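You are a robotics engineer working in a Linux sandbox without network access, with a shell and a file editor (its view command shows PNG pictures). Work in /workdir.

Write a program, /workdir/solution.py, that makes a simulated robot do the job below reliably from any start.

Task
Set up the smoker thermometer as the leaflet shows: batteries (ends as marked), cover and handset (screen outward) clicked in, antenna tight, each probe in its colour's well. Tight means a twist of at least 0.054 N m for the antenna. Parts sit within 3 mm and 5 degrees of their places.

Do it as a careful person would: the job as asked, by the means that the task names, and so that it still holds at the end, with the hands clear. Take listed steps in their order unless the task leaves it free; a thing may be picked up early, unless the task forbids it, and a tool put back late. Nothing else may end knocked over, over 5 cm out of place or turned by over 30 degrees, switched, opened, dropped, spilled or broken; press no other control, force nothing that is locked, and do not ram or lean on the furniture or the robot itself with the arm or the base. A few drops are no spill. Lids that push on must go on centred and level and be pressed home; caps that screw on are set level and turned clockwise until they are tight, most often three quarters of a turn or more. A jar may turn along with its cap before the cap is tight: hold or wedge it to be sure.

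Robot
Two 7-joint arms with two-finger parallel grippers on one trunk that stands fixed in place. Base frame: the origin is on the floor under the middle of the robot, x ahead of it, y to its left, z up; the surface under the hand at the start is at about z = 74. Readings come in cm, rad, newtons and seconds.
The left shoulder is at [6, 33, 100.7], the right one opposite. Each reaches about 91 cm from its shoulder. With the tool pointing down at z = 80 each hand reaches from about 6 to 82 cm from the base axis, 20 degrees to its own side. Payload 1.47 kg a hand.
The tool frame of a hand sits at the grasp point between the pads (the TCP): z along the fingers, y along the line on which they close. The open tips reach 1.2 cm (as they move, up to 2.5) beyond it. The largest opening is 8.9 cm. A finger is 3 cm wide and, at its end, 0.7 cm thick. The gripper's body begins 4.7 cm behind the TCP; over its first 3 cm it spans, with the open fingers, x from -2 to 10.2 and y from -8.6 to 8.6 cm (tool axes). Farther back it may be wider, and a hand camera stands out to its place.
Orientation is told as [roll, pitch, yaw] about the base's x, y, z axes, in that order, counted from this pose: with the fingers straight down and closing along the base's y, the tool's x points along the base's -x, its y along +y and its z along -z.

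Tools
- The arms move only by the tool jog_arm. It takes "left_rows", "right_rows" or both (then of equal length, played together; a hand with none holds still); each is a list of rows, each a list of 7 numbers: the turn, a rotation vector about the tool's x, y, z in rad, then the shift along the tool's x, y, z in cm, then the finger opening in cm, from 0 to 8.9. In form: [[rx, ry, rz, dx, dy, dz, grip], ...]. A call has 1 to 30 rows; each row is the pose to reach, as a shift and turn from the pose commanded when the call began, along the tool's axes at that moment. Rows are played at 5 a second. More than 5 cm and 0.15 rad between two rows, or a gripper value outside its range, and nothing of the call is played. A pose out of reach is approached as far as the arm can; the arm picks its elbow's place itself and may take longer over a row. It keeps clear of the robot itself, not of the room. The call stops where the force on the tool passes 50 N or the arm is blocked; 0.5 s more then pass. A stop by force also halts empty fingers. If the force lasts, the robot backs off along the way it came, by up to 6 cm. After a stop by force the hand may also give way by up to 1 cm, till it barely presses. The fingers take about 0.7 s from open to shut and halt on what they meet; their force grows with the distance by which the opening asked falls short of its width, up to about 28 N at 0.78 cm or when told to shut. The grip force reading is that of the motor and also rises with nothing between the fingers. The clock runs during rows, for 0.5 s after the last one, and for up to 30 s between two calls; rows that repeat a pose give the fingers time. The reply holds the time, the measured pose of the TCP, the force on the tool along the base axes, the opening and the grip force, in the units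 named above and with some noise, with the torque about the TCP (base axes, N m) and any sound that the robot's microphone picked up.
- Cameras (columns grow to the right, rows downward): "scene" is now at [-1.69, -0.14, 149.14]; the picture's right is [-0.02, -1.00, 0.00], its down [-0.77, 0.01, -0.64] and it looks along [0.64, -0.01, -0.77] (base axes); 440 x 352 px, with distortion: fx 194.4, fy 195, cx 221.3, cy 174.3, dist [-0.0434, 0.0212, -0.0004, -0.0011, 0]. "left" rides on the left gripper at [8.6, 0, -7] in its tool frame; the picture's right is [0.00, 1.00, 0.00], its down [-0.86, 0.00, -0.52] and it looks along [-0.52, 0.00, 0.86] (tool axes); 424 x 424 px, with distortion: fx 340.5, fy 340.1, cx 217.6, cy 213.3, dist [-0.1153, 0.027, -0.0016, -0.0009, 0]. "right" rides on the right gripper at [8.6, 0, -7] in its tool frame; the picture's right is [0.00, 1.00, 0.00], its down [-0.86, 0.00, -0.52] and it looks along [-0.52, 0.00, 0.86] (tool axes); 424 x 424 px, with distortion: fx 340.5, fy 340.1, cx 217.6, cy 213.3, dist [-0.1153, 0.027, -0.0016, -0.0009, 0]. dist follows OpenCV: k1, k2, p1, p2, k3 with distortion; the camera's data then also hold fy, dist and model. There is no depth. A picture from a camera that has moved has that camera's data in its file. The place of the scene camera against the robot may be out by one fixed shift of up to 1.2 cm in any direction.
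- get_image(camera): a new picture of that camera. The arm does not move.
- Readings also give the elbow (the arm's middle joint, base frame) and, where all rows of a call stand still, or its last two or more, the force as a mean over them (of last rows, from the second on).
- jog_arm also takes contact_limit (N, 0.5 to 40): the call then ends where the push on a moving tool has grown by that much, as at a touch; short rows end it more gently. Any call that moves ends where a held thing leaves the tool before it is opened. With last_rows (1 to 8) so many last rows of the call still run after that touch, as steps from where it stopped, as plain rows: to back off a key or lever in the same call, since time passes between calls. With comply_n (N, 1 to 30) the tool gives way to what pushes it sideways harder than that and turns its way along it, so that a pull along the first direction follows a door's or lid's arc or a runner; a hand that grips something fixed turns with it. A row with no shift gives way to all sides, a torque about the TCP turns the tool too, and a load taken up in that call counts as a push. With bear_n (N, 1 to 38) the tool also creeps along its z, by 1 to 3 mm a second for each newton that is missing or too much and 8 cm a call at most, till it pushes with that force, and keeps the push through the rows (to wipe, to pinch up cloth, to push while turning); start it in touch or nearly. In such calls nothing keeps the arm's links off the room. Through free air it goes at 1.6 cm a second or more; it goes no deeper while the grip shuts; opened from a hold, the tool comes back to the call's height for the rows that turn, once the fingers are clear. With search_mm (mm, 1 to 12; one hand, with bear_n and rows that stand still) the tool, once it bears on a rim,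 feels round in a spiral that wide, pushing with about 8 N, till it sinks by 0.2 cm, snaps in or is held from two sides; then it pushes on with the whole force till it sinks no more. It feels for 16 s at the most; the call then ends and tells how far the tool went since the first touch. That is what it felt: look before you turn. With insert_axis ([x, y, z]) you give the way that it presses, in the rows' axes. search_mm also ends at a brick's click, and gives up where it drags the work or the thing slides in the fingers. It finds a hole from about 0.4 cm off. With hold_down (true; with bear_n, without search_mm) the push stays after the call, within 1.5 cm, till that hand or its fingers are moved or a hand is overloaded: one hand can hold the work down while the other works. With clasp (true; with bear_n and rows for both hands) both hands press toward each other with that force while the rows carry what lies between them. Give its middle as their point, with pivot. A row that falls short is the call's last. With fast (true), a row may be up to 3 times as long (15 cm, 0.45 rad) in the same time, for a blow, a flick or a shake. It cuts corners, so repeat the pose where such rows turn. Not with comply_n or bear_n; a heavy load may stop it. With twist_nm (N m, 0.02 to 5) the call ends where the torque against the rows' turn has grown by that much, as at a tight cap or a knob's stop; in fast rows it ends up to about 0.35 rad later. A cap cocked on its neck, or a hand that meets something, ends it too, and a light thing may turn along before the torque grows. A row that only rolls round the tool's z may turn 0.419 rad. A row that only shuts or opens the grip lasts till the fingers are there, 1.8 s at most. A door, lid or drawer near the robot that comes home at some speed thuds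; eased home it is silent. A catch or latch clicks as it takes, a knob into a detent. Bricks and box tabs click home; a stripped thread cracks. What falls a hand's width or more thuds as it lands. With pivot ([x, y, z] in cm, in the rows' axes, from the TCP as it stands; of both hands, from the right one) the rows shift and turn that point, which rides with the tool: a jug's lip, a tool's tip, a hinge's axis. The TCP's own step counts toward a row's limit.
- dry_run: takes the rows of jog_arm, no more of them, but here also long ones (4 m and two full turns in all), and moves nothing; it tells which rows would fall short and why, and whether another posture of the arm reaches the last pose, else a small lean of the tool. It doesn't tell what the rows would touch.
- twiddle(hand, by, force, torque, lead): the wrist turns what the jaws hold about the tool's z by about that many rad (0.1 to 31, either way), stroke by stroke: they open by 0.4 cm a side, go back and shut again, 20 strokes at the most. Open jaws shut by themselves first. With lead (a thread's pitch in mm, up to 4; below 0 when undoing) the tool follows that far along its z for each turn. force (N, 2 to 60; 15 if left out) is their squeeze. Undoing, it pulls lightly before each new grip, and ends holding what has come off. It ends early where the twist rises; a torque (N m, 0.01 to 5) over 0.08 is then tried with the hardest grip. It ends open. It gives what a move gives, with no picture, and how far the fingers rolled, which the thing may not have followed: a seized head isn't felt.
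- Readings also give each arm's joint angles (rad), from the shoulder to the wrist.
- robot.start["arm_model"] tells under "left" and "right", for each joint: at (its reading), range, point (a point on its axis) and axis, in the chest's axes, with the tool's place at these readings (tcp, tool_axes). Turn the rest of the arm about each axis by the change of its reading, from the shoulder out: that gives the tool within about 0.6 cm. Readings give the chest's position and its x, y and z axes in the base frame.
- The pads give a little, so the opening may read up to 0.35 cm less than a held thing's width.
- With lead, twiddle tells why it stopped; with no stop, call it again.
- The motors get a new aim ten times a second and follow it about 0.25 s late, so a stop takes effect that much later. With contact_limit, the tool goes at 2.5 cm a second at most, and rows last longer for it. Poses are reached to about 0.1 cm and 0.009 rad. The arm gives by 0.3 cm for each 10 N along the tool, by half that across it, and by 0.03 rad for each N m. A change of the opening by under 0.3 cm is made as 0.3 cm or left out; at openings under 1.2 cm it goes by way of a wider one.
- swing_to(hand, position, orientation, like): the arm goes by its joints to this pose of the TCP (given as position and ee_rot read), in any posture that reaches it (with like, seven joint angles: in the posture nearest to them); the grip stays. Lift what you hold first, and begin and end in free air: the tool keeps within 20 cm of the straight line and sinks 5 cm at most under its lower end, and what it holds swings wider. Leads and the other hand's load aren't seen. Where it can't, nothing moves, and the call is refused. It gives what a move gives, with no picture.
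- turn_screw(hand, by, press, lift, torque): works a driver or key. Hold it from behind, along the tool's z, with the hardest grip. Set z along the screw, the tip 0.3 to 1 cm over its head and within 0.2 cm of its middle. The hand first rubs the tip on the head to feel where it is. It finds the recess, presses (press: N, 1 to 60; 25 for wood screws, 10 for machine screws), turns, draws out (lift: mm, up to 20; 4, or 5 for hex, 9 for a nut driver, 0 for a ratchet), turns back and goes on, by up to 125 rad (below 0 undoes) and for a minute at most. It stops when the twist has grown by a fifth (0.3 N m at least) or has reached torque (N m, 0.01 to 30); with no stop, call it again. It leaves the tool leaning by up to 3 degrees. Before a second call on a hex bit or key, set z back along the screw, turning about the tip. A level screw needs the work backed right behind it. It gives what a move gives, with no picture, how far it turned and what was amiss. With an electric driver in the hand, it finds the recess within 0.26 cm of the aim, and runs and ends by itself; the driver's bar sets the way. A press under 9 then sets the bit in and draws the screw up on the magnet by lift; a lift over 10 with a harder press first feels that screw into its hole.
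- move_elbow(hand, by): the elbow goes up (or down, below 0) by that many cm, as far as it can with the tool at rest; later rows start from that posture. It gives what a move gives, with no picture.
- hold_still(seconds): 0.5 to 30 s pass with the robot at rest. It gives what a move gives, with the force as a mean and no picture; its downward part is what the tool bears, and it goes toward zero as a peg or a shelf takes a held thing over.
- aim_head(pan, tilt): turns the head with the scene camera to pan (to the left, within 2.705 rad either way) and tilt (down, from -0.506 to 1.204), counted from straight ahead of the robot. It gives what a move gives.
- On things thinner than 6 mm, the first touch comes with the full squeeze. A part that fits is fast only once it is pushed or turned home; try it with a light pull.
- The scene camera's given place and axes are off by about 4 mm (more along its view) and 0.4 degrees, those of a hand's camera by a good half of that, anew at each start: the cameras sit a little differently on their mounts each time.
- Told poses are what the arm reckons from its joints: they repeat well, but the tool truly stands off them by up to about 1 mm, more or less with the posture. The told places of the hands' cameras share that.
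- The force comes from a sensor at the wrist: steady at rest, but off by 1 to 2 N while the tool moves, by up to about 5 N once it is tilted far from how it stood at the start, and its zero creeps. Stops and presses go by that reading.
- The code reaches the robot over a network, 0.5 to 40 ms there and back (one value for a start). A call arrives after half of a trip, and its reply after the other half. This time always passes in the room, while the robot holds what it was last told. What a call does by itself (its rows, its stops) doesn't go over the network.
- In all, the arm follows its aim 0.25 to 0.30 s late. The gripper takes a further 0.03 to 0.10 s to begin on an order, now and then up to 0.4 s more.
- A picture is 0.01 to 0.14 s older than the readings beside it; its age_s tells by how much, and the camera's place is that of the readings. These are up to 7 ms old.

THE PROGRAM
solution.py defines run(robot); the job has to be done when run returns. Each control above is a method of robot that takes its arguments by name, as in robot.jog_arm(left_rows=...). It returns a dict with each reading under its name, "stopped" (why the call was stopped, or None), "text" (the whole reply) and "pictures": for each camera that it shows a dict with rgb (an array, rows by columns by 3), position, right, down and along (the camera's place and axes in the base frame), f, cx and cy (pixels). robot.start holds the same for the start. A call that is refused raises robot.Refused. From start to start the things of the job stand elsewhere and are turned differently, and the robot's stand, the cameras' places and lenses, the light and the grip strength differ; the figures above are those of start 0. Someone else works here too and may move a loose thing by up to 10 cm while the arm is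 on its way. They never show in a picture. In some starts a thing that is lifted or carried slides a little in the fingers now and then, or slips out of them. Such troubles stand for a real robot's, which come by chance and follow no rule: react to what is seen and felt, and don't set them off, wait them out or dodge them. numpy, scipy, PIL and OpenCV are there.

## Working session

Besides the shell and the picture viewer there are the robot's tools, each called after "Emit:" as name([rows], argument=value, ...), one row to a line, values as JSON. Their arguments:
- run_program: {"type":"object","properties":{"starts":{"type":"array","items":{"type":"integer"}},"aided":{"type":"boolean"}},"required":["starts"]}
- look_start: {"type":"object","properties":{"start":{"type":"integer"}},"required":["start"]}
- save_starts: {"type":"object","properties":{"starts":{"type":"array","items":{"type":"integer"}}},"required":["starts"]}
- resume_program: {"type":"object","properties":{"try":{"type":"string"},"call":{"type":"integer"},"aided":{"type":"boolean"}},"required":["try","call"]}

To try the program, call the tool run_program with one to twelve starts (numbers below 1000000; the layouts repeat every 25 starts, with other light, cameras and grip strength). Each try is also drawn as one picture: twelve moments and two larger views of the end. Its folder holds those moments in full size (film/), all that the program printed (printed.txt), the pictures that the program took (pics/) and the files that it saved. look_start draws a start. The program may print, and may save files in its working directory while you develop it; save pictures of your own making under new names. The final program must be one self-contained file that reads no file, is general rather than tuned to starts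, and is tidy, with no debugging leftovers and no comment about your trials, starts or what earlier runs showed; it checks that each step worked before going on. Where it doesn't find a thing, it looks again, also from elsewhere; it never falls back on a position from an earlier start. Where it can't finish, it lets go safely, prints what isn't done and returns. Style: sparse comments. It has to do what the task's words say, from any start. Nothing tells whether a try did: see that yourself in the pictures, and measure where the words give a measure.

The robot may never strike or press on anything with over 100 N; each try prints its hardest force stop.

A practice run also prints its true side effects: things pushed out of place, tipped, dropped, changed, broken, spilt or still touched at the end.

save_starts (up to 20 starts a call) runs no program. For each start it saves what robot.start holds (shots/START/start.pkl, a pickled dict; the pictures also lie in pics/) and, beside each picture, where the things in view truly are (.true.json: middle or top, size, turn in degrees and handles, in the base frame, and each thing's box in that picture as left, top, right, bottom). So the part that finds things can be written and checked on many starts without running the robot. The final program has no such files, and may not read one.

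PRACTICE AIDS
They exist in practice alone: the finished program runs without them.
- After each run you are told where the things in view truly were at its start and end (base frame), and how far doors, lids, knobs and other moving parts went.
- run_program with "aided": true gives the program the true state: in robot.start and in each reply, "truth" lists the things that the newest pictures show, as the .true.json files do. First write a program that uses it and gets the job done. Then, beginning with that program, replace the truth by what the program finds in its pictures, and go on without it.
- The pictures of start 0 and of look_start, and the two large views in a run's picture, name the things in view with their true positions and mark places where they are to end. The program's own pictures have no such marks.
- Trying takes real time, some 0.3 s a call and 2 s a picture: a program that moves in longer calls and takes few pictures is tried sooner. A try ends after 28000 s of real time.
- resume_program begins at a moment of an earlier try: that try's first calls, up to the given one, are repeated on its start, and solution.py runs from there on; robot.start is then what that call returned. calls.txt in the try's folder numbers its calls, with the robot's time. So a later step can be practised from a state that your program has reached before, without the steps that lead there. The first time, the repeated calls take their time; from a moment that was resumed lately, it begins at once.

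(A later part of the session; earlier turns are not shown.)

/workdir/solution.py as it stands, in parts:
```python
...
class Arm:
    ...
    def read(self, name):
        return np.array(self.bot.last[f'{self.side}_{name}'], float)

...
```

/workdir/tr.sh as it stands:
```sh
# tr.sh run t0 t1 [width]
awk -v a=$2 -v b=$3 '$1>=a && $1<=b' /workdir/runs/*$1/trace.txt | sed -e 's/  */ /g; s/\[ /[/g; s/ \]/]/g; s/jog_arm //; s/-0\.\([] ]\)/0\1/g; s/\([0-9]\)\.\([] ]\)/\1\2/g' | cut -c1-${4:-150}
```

```bash
cd /workdir; sh tr.sh 057_start287 352 412 210 | grep -v "swing_to\|refit\|picture" | sed 's/stopped in row \([0-9]*\) (left hand): the force on the tool/STOP\1/' | cut -c1-160
```

```text
 356.0 <held_pose T([0.32 -0.02 3.47] x[0.99 0 -0.16] z[-0.16 0 -0.99]) was T([0.32 -0.02 3.47] x[0.99 0 -0.16] z[-0.16 0 -0.99])
 356.0 <line_up T([58.96 13.96 81.7] x[-0.99 0.01 -0.16] z[0.16 0 -0.99]) 
 357.1 . l 1 p[58.91 14.01 84.52] w1.39 F[0.3 0.4 -0.3] 
 358.7 . l 5 3.5 p[58.98 14.01 82.78] w1.39 F[0.3 0.2 -0.2] 
 359.6 . l 2 p[58.99 13.9 82.77] w1.39 F[0.4 0.3 -0.2] 
 361.4 . l 8 2.5 p[58.96 13.9 82.07] w1.39 F[0.3 0.2 -0.3] STOP6 changed by as much as was asked; the commanded pose now lies on the row's line, as far along as
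 362.6 . l 4 2.5 p[58.96 13.89 82.06] w1.39 F[-0.1 0.2 0.7] STOP3 changed by as much as was asked; the commanded pose now lies on the row's line, as far along a
 362.6 >feel_round left
 372.6 . l 2 p[58.65 13.75 82.01] w1.39 F[0.5 0.6 1.1] stopped in row 2 (left hand): it sank and bears again, or is held from two sides; the commanded pose is n
 373.7 . hold_still r p[30 -40.88 108.68] w8.88 F[0.1 -0.1 0.1] 
 373.7 >press left 5 0.33
 374.9 . l 3 p[58.7 13.75 81.99] w1.39 F[-0.5 0.8 4.6] 
 376.0 . l 3 p[58.64 13.76 81.97] w1.39 F[1.2 0.3 5.7] 
 377.0 . l 2 p[58.64 13.77 82] w1.39 F[0.4 0.2 2.6] 
 377.0 <press False 
 377.0 <try_spot None 0.44
 377.0 >draw_out left -0.60
 378.4 . l 4 p[58.63 13.78 82.65] w1.39 F[0.6 0.2 -0.4] 
 378.4 <draw_out True 
 379.3 . l 1 p[59.17 13.94 82.75] w1.39 F[0.5 0.2 -0.1] 
 380.1 . l 1 3.5 p[59.18 13.94 82.78] w1.39 F[0.4 0.3 -0.3] 
 381.1 . l 2 p[59.21 13.94 82.77] w1.39 F[0.2 0.2 -0.2] 
 382.3 . l 8 2.5 p[59.22 13.92 82.5] w1.39 F[0.1 -0.1 0.1] STOP4 changed by as much as was asked; the commanded pose now lies on the row's line, as far along as
 383.5 . l 6 2.5 p[59.3 13.9 82.5] w1.39 F[0.1 -0.2 0.6] STOP3 changed by as much as was asked; the commanded pose now lies on the row's line, as far along as t
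 383.5 >feel_round left
 395.5 . l 2 p[59.61 14.04 82.43] w0.00 F[0.6 0 3.2] STOP2 passed its limit at 50 N (the readings are from after the stop); the commanded pose is now the mea 
 396.5 . hold_still r p[29.99 -40.88 108.68] w8.88 F[0.1 0 0.1] 
 396.5 !feel_round Slipped('the cover slipped')
 396.5 !try_spot Slipped('the cover slipped')
 396.5 !insert Slipped('the cover slipped')
 396.5 !bring Slipped('the cover slipped')
 396.5 !install Slipped('the cover slipped')
 396.5 >recover cover
 397.5 . l 1 p[59.7 14.05 82.29] w3.00 F[0.2 0.1 0] 
 400.8 . l 1 p[62.15 16.25 98.56] w8.88 F[0.4 1.2 0.6] 
 400.8 >install cover
 400.8 >find cover
 400.8 >inspect cover [59.12 14.04 78.09] [T([59.12 14.04 78.09] x[1 -0.01 0] z[0 0 1])]
 402.8 <inspect True T([59.89 13.93 78.62] x[1 -0.03 0.07] z[-0.07 -0.02 1])
 402.8 <find None T([59.89 13.93 78.62] x[1 -0.03 0.07] z[-0.07 -0.02 1])
 402.8 >bring cover
 402.8 >pick cover
 402.8 <plan_pick Choice(1.9 left T([59.7 13.88 81.51] x[-1 0.03 -0.07] z[0.07 0.02 -1]) open 3.8) 
 402.8 >hover left T([59.7 13.88 81.51] x[-1 0.03 -0.07] z[0.07 0.02 -1]) 3.80
 404.6 . l 1 p[51.25 13.92 93.71] w3.77 F[0.5 0.1 0] 
 406.0 >confirm cover view61
 406.0 <confirm None T([59.49 13.96 78.73] x[0.99 -0.02 0.13] z[-0.13 0 0.99])
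 406.0 <plan_pick Choice(1.7 left T([59.1 13.96 81.6] x[-0.99 0.02 -0.13] z[0.13 0 -0.99]) open 3.8) 
 406.0 >close_in left T([59.1 13.96 81.6] x[-0.99 0.02 -0.13] z[0.13 0 -0.99])
 408.1 . l 4 p[58.58 14 85.08] w3.77 F[0.1 0.3 -0.1] 
 409.9 . l 6 3.5 p[58.94 13.92 82.75] w3.77 F[0.2 0.3 -0.1] 
 411.6 . l 6 3 p[59.21 13.91 81.63] w3.77 F[0.2 0.2 0.1] 
 411.6 <close_in True 
 411.6 >take left cover grasp T([59.1 13.96 81.6] x[-0.99 0.02 -0.13] z[0.13 0 -0.99])
```

```bash
cd /workdir && sed -i "s/^FAULTS = .*/FAULTS = ''/" src/z_dev.py && cat b.sh && sh b.sh final && awk 'length>120' solution.py | head; wc solution.py; grep -n -i "fault\|truth\|trace\|open(\|pickle\|savez\|imwrite" solution.py | head -20; python -c "import ast;ast.parse(open('solution.py').read());print('ok')"
```

```text
cd /workdir; if [ "$1" = final ]; then cat src/[a-y]_*.py > solution.py; else cat src/[a-z]_*.py > solution.py; fi; python -m py_compile solution.py && rm -rf __pycache__
  2354  14289 113405 solution.py
799:def trace(view, image, E, C, reach):
824:            marks.append((view, E[:, 0], *trace(view, image, E, C, reach)) if len(E) else None)
1277:    if max([score for _, score in fits], default=0) < 0.88:
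1606:Choice = namedtuple('Choice', 'cost arm grasp tool', defaults=(None, None, None))
1614:    return min(choices, key=lambda c: c.cost, default=NO_CHOICE)
2211:        return max(twists, default=0) >= TIGHT_NM or (len(twists) > 4 and np.mean(twists[-4:]) > 0.062)
ok
```

Emit:
run_program(starts=[600,601,602,603,604,605,606,615,619,624,611,612])

```text
start 600: the program ran to its end; ended at 702 s after 413 calls; force stops 0; side effects: none; picture: runs/058_start600/film.png
truly, at the start (base frame, cm): battery middle [40.4, 23.8, 74.7], turned -90.0 degrees; battery middle [46.3, 14.4, 75.6], turned -172.0 degrees; battery middle [68.5, 24.1, 75.9], turned 41.0 degrees; battery cover middle [56.9, 28.0, 76.3], turned 148.0 degrees; antenna middle [67.7, 17.0, 79.1], turned -90.0 degrees; handset middle [55.6, -34.1, 75.7], turned 15.0 degrees; thermometer dock middle [59.2, -0.5, 80.4], turned -90.0 degrees
truly, at the end (base frame, cm): red probe middle [63.5, -1.8, 82.9], turned -89.0 degrees; yellow probe middle [63.5, -4.8, 82.9], turned -179.0 degrees; green probe middle [63.5, -7.6, 82.9], turned -89.0 degrees; blue probe middle [63.5, -10.5, 82.9], turned -88.0 degrees; battery cover middle [59.0, 4.0, 78.4], turned -89.0 degrees; antenna middle [63.0, 9.4, 81.9], turned -89.0 degrees; handset middle [56.2, -6.3, 81.9], turned -89.0 degrees

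start 601: the program ran to its end; ended at 725 s after 413 calls; force stops 0; side effects: none; picture: runs/058_start601/film.png
truly, at the start (base frame, cm): red probe middle [63.7, -26.0, 81.6], turned -90.0 degrees; yellow probe middle [63.7, -34.0, 81.6], turned -90.0 degrees; green probe middle [63.7, -22.0, 81.6], turned -90.0 degrees; blue probe middle [63.7, -30.0, 81.6], turned -90.0 degrees; battery middle [40.6, 5.4, 74.7], turned -72.0 degrees; battery middle [77.9, 27.7, 74.7], turned -42.0 degrees; battery middle [75.1, -5.4, 74.7], turned -92.0 degrees; battery cover middle [51.9, 22.4, 76.3], turned -23.0 degrees; antenna middle [67.7, 12.0, 79.1], turned -90.0 degrees; handset middle [57.0, -34.5, 76.1], turned 95.0 degrees; thermometer dock middle [59.2, -5.5, 80.4], turned -90.0 degrees; cream prep board middle [59.2, -5.5, 79.2], turned -90.0 degrees
truly, at the end (base frame, cm): red probe middle [63.4, -6.7, 82.9], turned -89.0 degrees; yellow probe middle [63.4, -9.6, 82.9], turned -179.0 degrees; green probe middle [63.4, -12.5, 82.9], turned -89.0 degrees; blue probe middle [63.5, -15.4, 82.9], turned -90.0 degrees; battery cover middle [58.9, -0.9, 78.4], turned -89.0 degrees; antenna middle [62.8, 4.5, 81.9], turned -89.0 degrees; handset middle [56.1, -11.2, 81.9], turned -89.0 degrees

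start 602: the program ran to its end; ended at 720 s after 407 calls; force stops 0; side effects: none; picture: runs/058_start602/film.png
truly, at the start (base frame, cm): red probe middle [68.7, -31.0, 81.6], turned -90.0 degrees; yellow probe middle [68.7, -39.0, 81.6], turned -90.0 degrees; green probe middle [68.7, -27.0, 81.6], turned -90.0 degrees; blue probe middle [68.7, -35.0, 81.6], turned -90.0 degrees; battery middle [51.1, 4.6, 75.5], turned -3.0 degrees; battery middle [55.5, 15.0, 75.9], turned -105.0 degrees; battery middle [75.4, 14.1, 75.9], turned 82.0 degrees; battery cover middle [66.2, 16.0, 76.3], turned -90.0 degrees; antenna middle [72.7, 7.0, 79.1], turned -90.0 degrees; handset middle [62.5, -36.5, 76.1], turned -71.0 degrees
truly, at the end (base frame, cm): red probe middle [68.1, -11.7, 82.9], turned -90.0 degrees; yellow probe middle [68.0, -14.5, 82.9], turned -170.0 degrees; green probe middle [68.0, -17.4, 82.9], turned -101.0 degrees; blue probe middle [68.0, -20.3, 82.9], turned -90.0 degrees; battery cover middle [63.7, -5.7, 78.4], turned -91.0 degrees; antenna middle [67.8, -0.4, 81.9], turned -102.0 degrees; handset middle [60.6, -16.0, 81.9], turned -91.0 degrees
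the fingers met something on the way to the battery; trying again

start 603: the program ran to its end; ended at 655 s after 374 calls; force stops 0; side effects: none; picture: runs/058_start603/film.png
truly, at the start (base frame, cm): red probe middle [68.7, -16.0, 81.6], turned -90.0 degrees; yellow probe middle [68.7, -24.0, 81.6], turned -90.0 degrees; battery middle [59.0, 28.4, 75.9], turned -143.0 degrees; battery middle [52.8, 29.6, 75.9], turned 28.0 degrees; battery middle [74.9, 13.0, 75.9], turned -158.0 degrees; battery cover middle [71.2, 30.1, 76.3], turned -166.0 degrees; antenna middle [72.7, 22.0, 79.1], turned -90.0 degrees; handset middle [54.2, -25.0, 76.1], turned -116.0 degrees
truly, at the end (base frame, cm): red probe middle [68.5, 3.2, 82.9], turned -80.0 degrees; yellow probe middle [68.5, 0.4, 82.9], turned -30.0 degrees; green probe middle [68.5, -2.5, 82.9], turned -81.0 degrees; blue probe middle [68.5, -5.4, 82.9], turned -89.0 degrees; battery cover middle [64.1, 9.1, 78.4], turned -89.0 degrees; antenna middle [68.1, 14.4, 81.9], turned -90.0 degrees; handset middle [61.1, -1.2, 81.9], turned -89.0 degrees

start 604: the program ran to its end; ended at 682 s after 366 calls; force stops 0; side effects: none; picture: runs/058_start604/film.png
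truly, at the start (base frame, cm): red probe middle [63.7, -11.0, 81.6], turned -90.0 degrees; yellow probe middle [63.7, -19.0, 81.6], turned -90.0 degrees; green probe middle [63.7, -7.0, 81.6], turned -90.0 degrees; blue probe middle [63.7, -15.0, 81.6], turned -90.0 degrees; battery middle [43.9, 29.4, 74.7], turned 65.0 degrees; battery middle [52.7, 31.8, 75.9], turned 74.0 degrees; battery middle [70.1, 23.4, 75.9], turned 179.0 degrees; battery cover middle [66.7, 34.7, 76.3], turned -115.0 degrees; antenna middle [67.7, 27.0, 79.1], turned -90.0 degrees; handset middle [48.8, 0.3, 76.1], turned -83.0 degrees; thermometer dock middle [59.2, 9.5, 80.4], turned -90.0 degrees; cream prep board middle [59.2, 9.5, 79.2], turned -90.0 degrees
truly, at the end (base frame, cm): red probe middle [62.8, 8.2, 82.9], turned -89.0 degrees; yellow probe middle [62.8, 5.3, 82.9], turned -10.0 degrees; green probe middle [62.7, 2.4, 82.9], turned -89.0 degrees; blue probe middle [62.8, -0.5, 82.9], turned -78.0 degrees; battery cover middle [58.5, 14.1, 78.4], turned -90.0 degrees; antenna middle [62.5, 19.4, 81.9], turned -89.0 degrees; handset middle [55.4, 3.8, 81.9], turned -90.0 degrees

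start 605: the program ran to its end; ended at 683 s after 374 calls; force stops 0; side effects: none; picture: runs/058_start605/film.png
truly, at the start (base frame, cm): red probe middle [68.7, -26.0, 81.6], turned -90.0 degrees; yellow probe middle [68.7, -34.0, 81.6], turned -90.0 degrees; green probe middle [68.7, -22.0, 81.6], turned -90.0 degrees; blue probe middle [68.7, -30.0, 81.6], turned -90.0 degrees; battery middle [62.2, 11.2, 76.3], turned 92.0 degrees; battery middle [52.7, 15.5, 75.9], turned 93.0 degrees; battery middle [74.3, 6.6, 75.9], turned 35.0 degrees; battery cover middle [75.0, 25.3, 75.7], turned -173.0 degrees; antenna middle [72.7, 12.0, 79.1], turned -90.0 degrees; handset middle [63.1, -27.1, 76.1], turned 6.0 degrees; thermometer dock middle [64.2, -5.5, 80.4], turned -90.0 degrees; cream prep board middle [64.2, -5.5, 79.2], turned -90.0 degrees
truly, at the end (base frame, cm): red probe middle [68.4, -6.8, 82.9], turned -90.0 degrees; yellow probe middle [68.4, -9.8, 82.9], turned 0.0 degrees; battery cover middle [64.1, -1.0, 78.4], turned -90.0 degrees; antenna middle [68.0, 4.3, 81.9], turned -104.0 degrees; handset middle [61.1, -11.3, 81.9], turned -90.0 degrees

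start 606: the program ran to its end; ended at 667 s after 383 calls; force stops 0; side effects: none; picture: runs/058_start606/film.png
truly, at the start (base frame, cm): red probe middle [68.7, -21.0, 81.6], turned -90.0 degrees; yellow probe middle [68.7, -29.0, 81.6], turned -90.0 degrees; green probe middle [68.7, -17.0, 81.6], turned -90.0 degrees; blue probe middle [68.7, -25.0, 81.6], turned -90.0 degrees; battery middle [59.3, 22.1, 75.9], turned 69.0 degrees; battery middle [57.0, 29.9, 75.9], turned 130.0 degrees; battery middle [74.3, 1.6, 75.9], turned 177.0 degrees; battery cover middle [75.1, 31.2, 75.7], turned -77.0 degrees; antenna middle [72.7, 17.0, 79.1], turned -90.0 degrees; handset middle [60.4, -15.2, 76.1], turned -85.0 degrees; thermometer dock middle [64.2, -0.5, 80.4], turned -90.0 degrees; cream prep board middle [64.2, -0.5, 79.2], turned -90.0 degrees
truly, at the end (base frame, cm): red probe middle [68.3, -1.9, 82.9], turned -70.0 degrees; yellow probe middle [68.4, -4.8, 82.9], turned -19.0 degrees; green probe middle [68.4, -7.7, 82.9], turned -81.0 degrees; blue probe middle [68.4, -10.6, 82.9], turned -78.0 degrees; battery cover middle [64.0, 4.0, 78.4], turned -90.0 degrees; antenna middle [67.9, 9.3, 81.9], turned -89.0 degrees; handset middle [61.0, -6.4, 81.9], turned -90.0 degrees
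the fingers missed the battery; trying again

start 615: the program ran to its end; ended at 784 s after 438 calls; force stops 0; side effects: none; picture: runs/058_start615/film.png
truly, at the start (base frame, cm): green probe middle [63.7, -17.0, 81.6], turned -90.0 degrees; battery middle [49.4, 15.9, 75.9], turned -135.0 degrees; battery middle [65.4, 27.8, 75.9], turned -164.0 degrees; battery middle [64.8, 16.6, 75.9], turned -90.0 degrees; battery cover middle [54.3, 28.8, 76.3], turned -61.0 degrees; antenna middle [67.7, 17.0, 79.1], turned -90.0 degrees; handset middle [54.8, -15.4, 76.1], turned -104.0 degrees; thermometer dock middle [59.2, -0.5, 80.4], turned -90.0 degrees
truly, at the end (base frame, cm): red probe middle [63.4, -1.8, 82.9], turned -89.0 degrees; yellow probe middle [63.4, -4.7, 82.9], turned 1.0 degrees; green probe middle [63.4, -7.6, 82.9], turned -166.0 degrees; blue probe middle [63.5, -10.5, 82.9], turned -89.0 degrees; battery cover middle [59.0, 4.1, 78.4], turned -89.0 degrees; antenna middle [63.0, 9.4, 81.9], turned -89.0 degrees; handset middle [56.1, -6.3, 81.9], turned -89.0 degrees
the green probe slipped; trying again

start 619: the program ran to its end; ended at 757 s after 421 calls; force stops 0; side effects: none; picture: runs/058_start619/film.png
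truly, at the start (base frame, cm): yellow probe middle [68.7, -29.0, 81.6], turned -90.0 degrees; battery middle [55.2, 23.1, 75.9], turned -19.0 degrees; battery middle [62.1, 17.0, 76.3], turned 90.0 degrees; battery middle [77.0, -3.0, 74.7], turned 91.0 degrees; battery cover middle [69.9, 25.6, 76.3], turned 44.0 degrees; antenna middle [72.7, 17.0, 79.1], turned -90.0 degrees; handset middle [53.6, -2.2, 76.1], turned 13.0 degrees; thermometer dock middle [64.2, -0.5, 80.4], turned -90.0 degrees
truly, at the end (base frame, cm): battery cover middle [64.2, 3.9, 78.4], turned 90.0 degrees; antenna middle [68.2, 9.2, 81.9], turned -90.0 degrees; handset middle [61.2, -6.4, 81.9], turned -90.0 degrees

start 624: the program ran to its end; ended at 656 s after 367 calls; force stops 0; side effects: none; picture: runs/058_start624/film.png
truly, at the start (base frame, cm): red probe middle [63.7, -11.0, 81.6], turned -90.0 degrees; yellow probe middle [63.7, -19.0, 81.6], turned -90.0 degrees; green probe middle [63.7, -7.0, 81.6], turned -90.0 degrees; blue probe middle [63.7, -15.0, 81.6], turned -90.0 degrees; battery middle [48.4, 30.4, 75.9], turned 173.0 degrees; battery middle [57.1, 27.0, 76.3], turned 90.0 degrees; battery middle [68.1, 32.9, 75.9], turned 145.0 degrees; battery cover middle [54.5, 38.5, 76.3], turned 50.0 degrees; antenna middle [67.7, 27.0, 79.1], turned -90.0 degrees; handset middle [55.2, -23.7, 75.7], turned 176.0 degrees; thermometer dock middle [59.2, 9.5, 80.4], turned -90.0 degrees; cream prep board middle [59.2, 9.5, 79.2], turned -90.0 degrees
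truly, at the end (base frame, cm): red probe middle [63.5, 8.1, 82.9], turned -89.0 degrees; yellow probe middle [63.4, 5.2, 82.9], turned -9.0 degrees; green probe middle [63.5, 2.3, 82.9], turned -89.0 degrees; blue probe middle [63.4, -0.6, 82.9], turned -80.0 degrees; battery cover middle [59.1, 13.9, 78.4], turned -90.0 degrees; antenna middle [63.1, 19.3, 81.9], turned -90.0 degrees; handset middle [56.2, 3.6, 81.9], turned -90.0 degrees

start 611: the program ran to its end; ended at 682 s after 391 calls; force stops 0; side effects: none; picture: runs/058_start611/film.png
truly, at the start (base frame, cm): red probe middle [63.7, -16.0, 81.6], turned -90.0 degrees; yellow probe middle [63.7, -24.0, 81.6], turned -90.0 degrees; blue probe middle [63.7, -20.0, 81.6], turned -90.0 degrees; battery middle [48.3, 28.5, 75.9], turned -54.0 degrees; battery middle [57.1, 22.0, 76.3], turned 90.0 degrees; battery middle [69.3, 13.6, 75.9], turned 93.0 degrees; battery cover middle [68.6, 33.7, 75.8], turned -166.0 degrees; antenna middle [67.7, 22.0, 79.1], turned -90.0 degrees; handset middle [48.8, -0.8, 76.1], turned -4.0 degrees; thermometer dock middle [59.2, 4.5, 80.4], turned -90.0 degrees; cream prep board middle [59.2, 4.5, 79.2], turned -90.0 degrees
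truly, at the end (base frame, cm): red probe middle [63.3, 3.0, 82.9], turned -88.0 degrees; yellow probe middle [63.3, 0.1, 82.9], turned 1.0 degrees; green probe middle [63.5, -2.7, 82.9], turned -88.0 degrees; blue probe middle [63.5, -5.6, 82.9], turned -88.0 degrees; battery cover middle [58.8, 8.8, 78.4], turned -89.0 degrees; antenna middle [62.7, 14.2, 81.9], turned -94.0 degrees; handset middle [56.1, -1.6, 81.9], turned -89.0 degrees

start 612: the program ran to its end; ended at 675 s after 395 calls; force stops 0; side effects: none; picture: runs/058_start612/film.png
truly, at the start (base frame, cm): battery middle [64.6, 37.7, 75.9], turned -88.0 degrees; battery middle [70.4, 34.6, 75.9], turned 116.0 degrees; battery cover middle [56.1, 40.6, 76.3], turned 124.0 degrees; antenna middle [67.7, 27.0, 79.1], turned -90.0 degrees; handset middle [47.3, 0.0, 76.1], turned 165.0 degrees; thermometer dock middle [59.2, 9.5, 80.4], turned -90.0 degrees; cream prep board middle [59.2, 9.5, 79.2], turned -90.0 degrees
truly, at the end (base frame, cm): red probe middle [63.5, 8.2, 82.9], turned -89.0 degrees; yellow probe middle [63.5, 5.4, 82.9], turned -10.0 degrees; green probe middle [63.5, 2.5, 82.9], turned -89.0 degrees; blue probe middle [63.5, -0.5, 82.9], turned -79.0 degrees; battery cover middle [59.2, 14.1, 78.4], turned 90.0 degrees; antenna middle [63.2, 19.4, 81.9], turned -90.0 degrees; handset middle [56.2, 3.8, 81.9], turned -90.0 degrees
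the cover is not where it was; trying again
```

```bash
cd /workdir/dev && rm -f ../v/a.png v/a.png; cat bay2.py; python bay2.py 058; ls -la ../v/a.png v/a.png 2>/dev/null
```

```text
"""final-build check from a try's own pictures: marks | filled bay | handset front"""
from lib import *
import json
class Cam(View):
    def __init__(s,f):
        d=json.load(open(f));s.raw=cv2.imread(f[:-4]+'png')[...,::-1].astype('f4');s.P=camera_pose(d)
        s.size=np.array([424,424]);s.focal=np.array([d['f'],d['fy']]);s.centre=np.array([d['cx'],d['cy']]);s.dist=np.array(d['dist'])
    pose=property(lambda s:s.P);rgb=property(lambda s:s.raw)
def rect(v,P): return (255*(np.clip(sample(v.rgb,v.project(P)),0,255)/255)**.7).astype('u1')
def dock_of(layout):
    for f in glob.glob(f'/workdir/shots/{layout}/**/*.true.json',recursive=True):
        d=json.load(open(f))
        for t in (d if isinstance(d,list) else d.get('things',d.get('truth',[]))):
            if t['name']=='antenna': return shift([t['centre'][0]-8.5,t['centre'][1]-17.5,75.2])
ims=[]
for run in sorted(sum((glob.glob(f"/workdir/runs/{a}*") for a in sys.argv[1:]),[])):
    n=int(run.split('start')[1]);D=dock_of(n%25)
    V=[Cam(f) for f in sorted(glob.glob(run+'/pics/*.json')) if 'scene' not in f and 'true' not in f and '/000_' not in f]
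    xs,ys=np.meshgrid(np.linspace(5.2,-5.2,166),np.linspace(8,1,112),indexing='ij')
    bay=lambda z:apply(D,np.stack([xs,ys,0*xs+z],-1))
    def q(v):
        P=apply(D,oblong(-3.5,3.5,2.5,6.5,2.9));e=v.pose[:3,3];s=unit(P.mean(0)-e);uv=v.project(P)
        ok=v.within(uv)&~hidden(P,e,moved(D,DOCK_TOP))&((uv[:,1]<270)|(abs(uv[:,0]-215)<110))
        return ok.mean()*2-s[2]-np.linalg.norm(P.mean(0)-e)/100
    def green(v):
        m=rect(v,bay(2.3)).astype(float);return ((m[...,1]>1.15*m[...,0])&(m[...,1]>1.08*m[...,2])).mean()
    a=max(V[1:7],key=q)
    c=[v for v in V[8:] if q(v)>2 and green(v)>.12 and np.linalg.norm(v.pose[:3,3]-D[:3,3])>20]
    b=max(c[-2:],key=green)
    zs,ys2=np.meshgrid(np.linspace(11.2,2.6,166),np.linspace(-2.2,-9.5,140),indexing='ij')
    F=apply(D,np.stack([0*zs-3.9,ys2,zs],-1))
    h=max(V[-8:],key=lambda v:unit(F[83,70]-v.pose[:3,3])[0]+v.within(v.project(F[::80,::69].reshape(-1,3))).mean())
    m=np.hstack([rect(a,bay(1.2)),rect(b,bay(2.3)),rect(h,F),np.zeros((166,14,3),'u1')]).copy()
    cv2.putText(m,str(n),(3,12),0,.45,(0,255,255),1);ims.append(np.vstack([m,np.zeros((8,m.shape[1],3),'u1')]))
save(ims,3)
-rw-r--r-- 1 agent agent 1057306 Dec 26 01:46 ../v/a.png
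```

View /workdir/runs/058_start619/film.png

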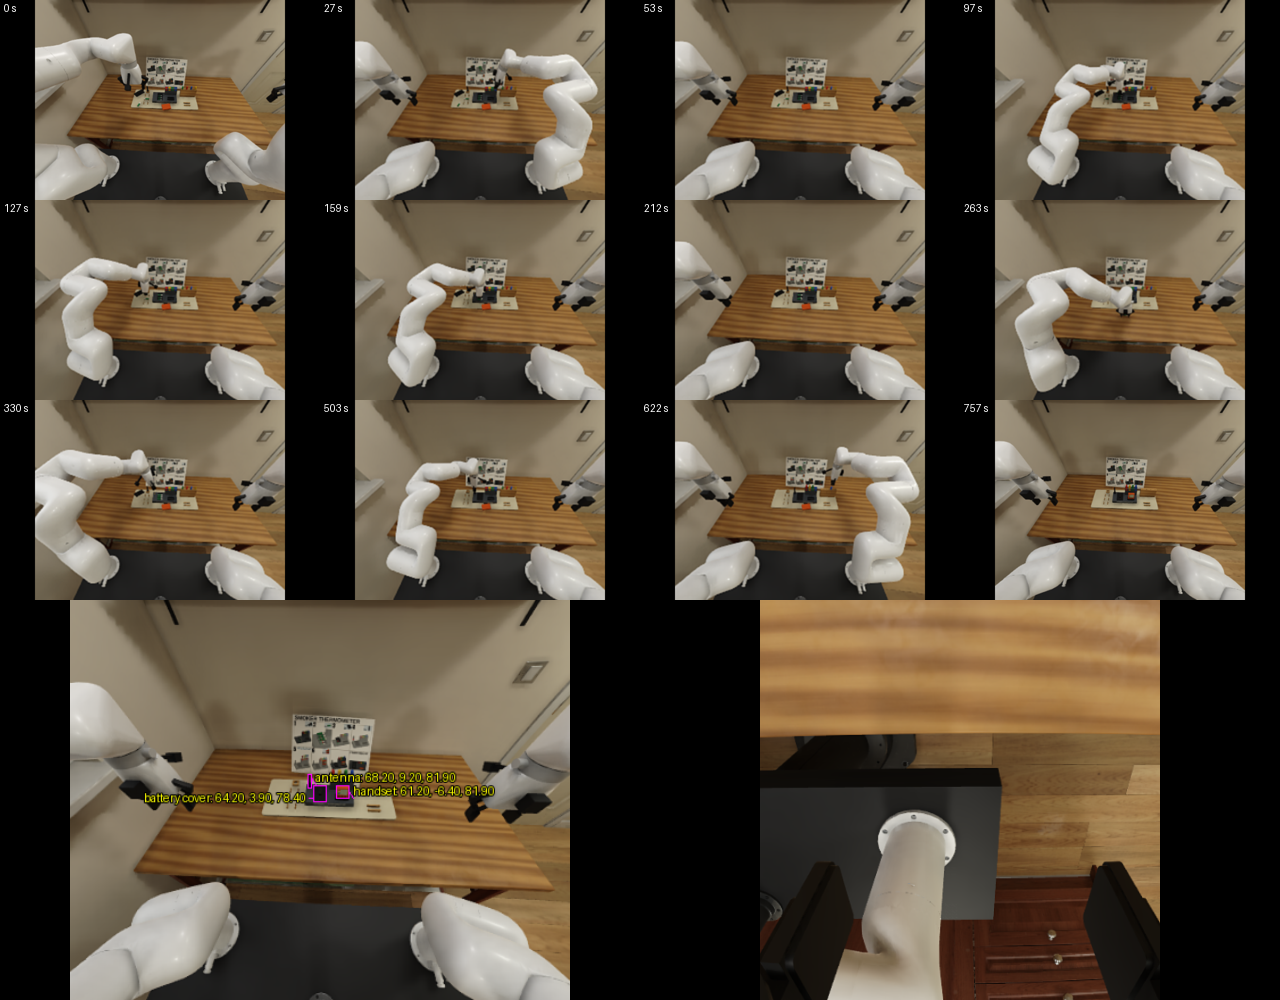

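View /workdir/runs/058_start605/film.png

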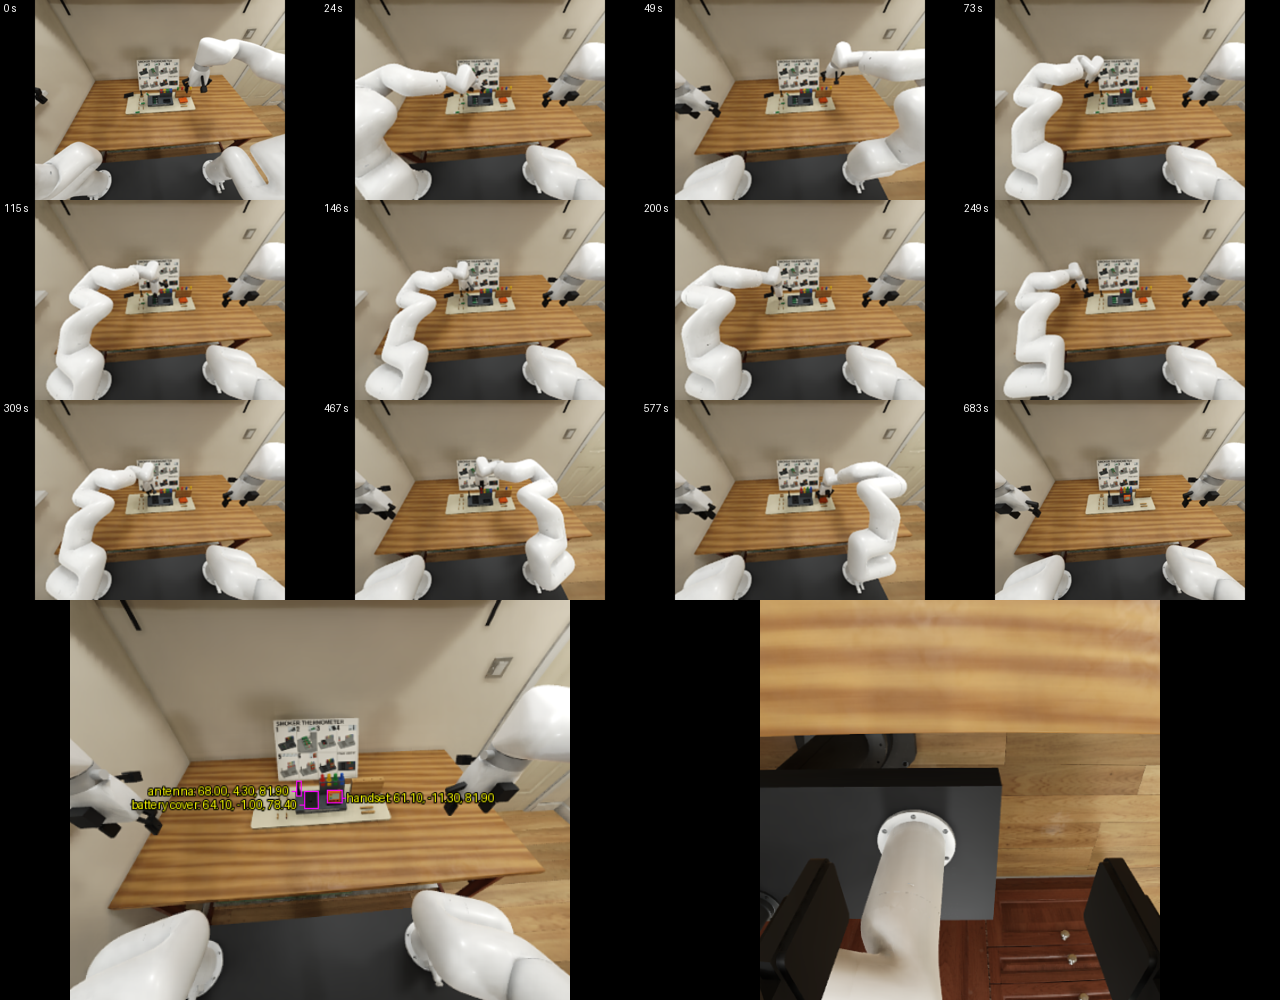

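View /workdir/v/a.png

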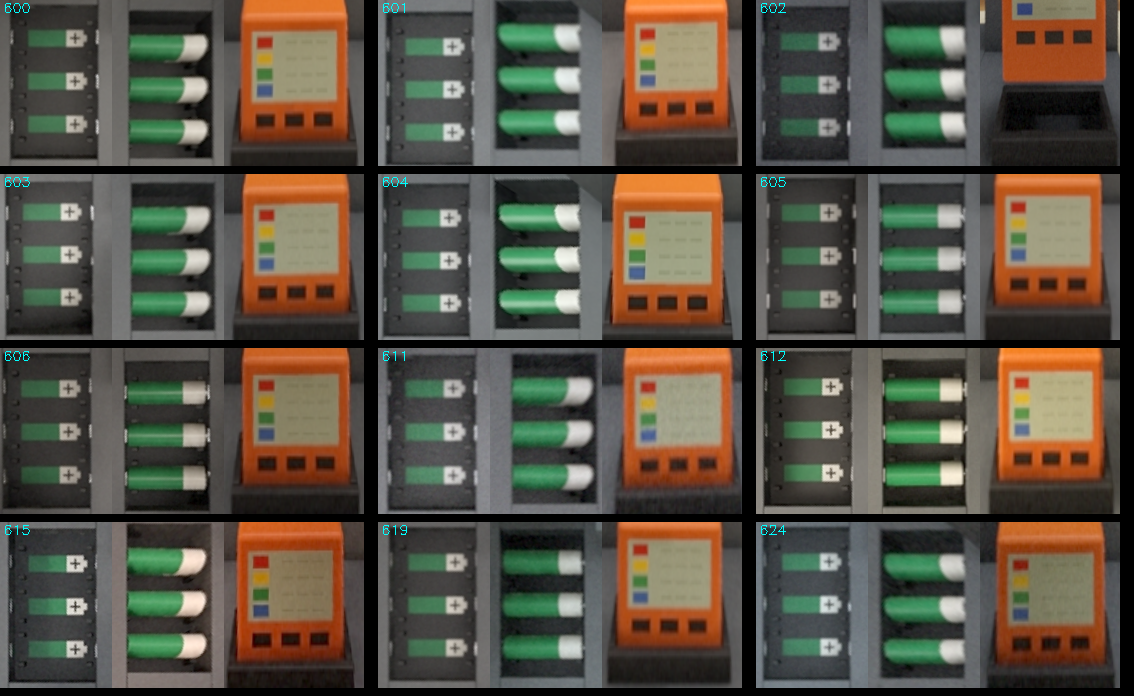

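```bash
cd /workdir && python - <<'E'
import glob,cv2,numpy as np
rows=[]
for r in ['058_start619','058_start605']:
    f=[x for x in sorted(glob.glob(f'runs/{r}/pics/*.png')) if 'scene' not in x][-4:]
    print(f)
    rows.append(np.hstack([(255*(cv2.imread(x)/255)**.75).astype('u1') for x in f]))
cv2.imwrite('v/b.png',np.vstack(rows))
E
```

```text
['runs/058_start619/pics/459_right.png', 'runs/058_start619/pics/461_right.png', 'runs/058_start619/pics/463_right.png', 'runs/058_start619/pics/465_right.png']
['runs/058_start605/pics/410_right.png', 'runs/058_start605/pics/413_right.png', 'runs/058_start605/pics/415_right.png', 'runs/058_start605/pics/417_right.png']
```

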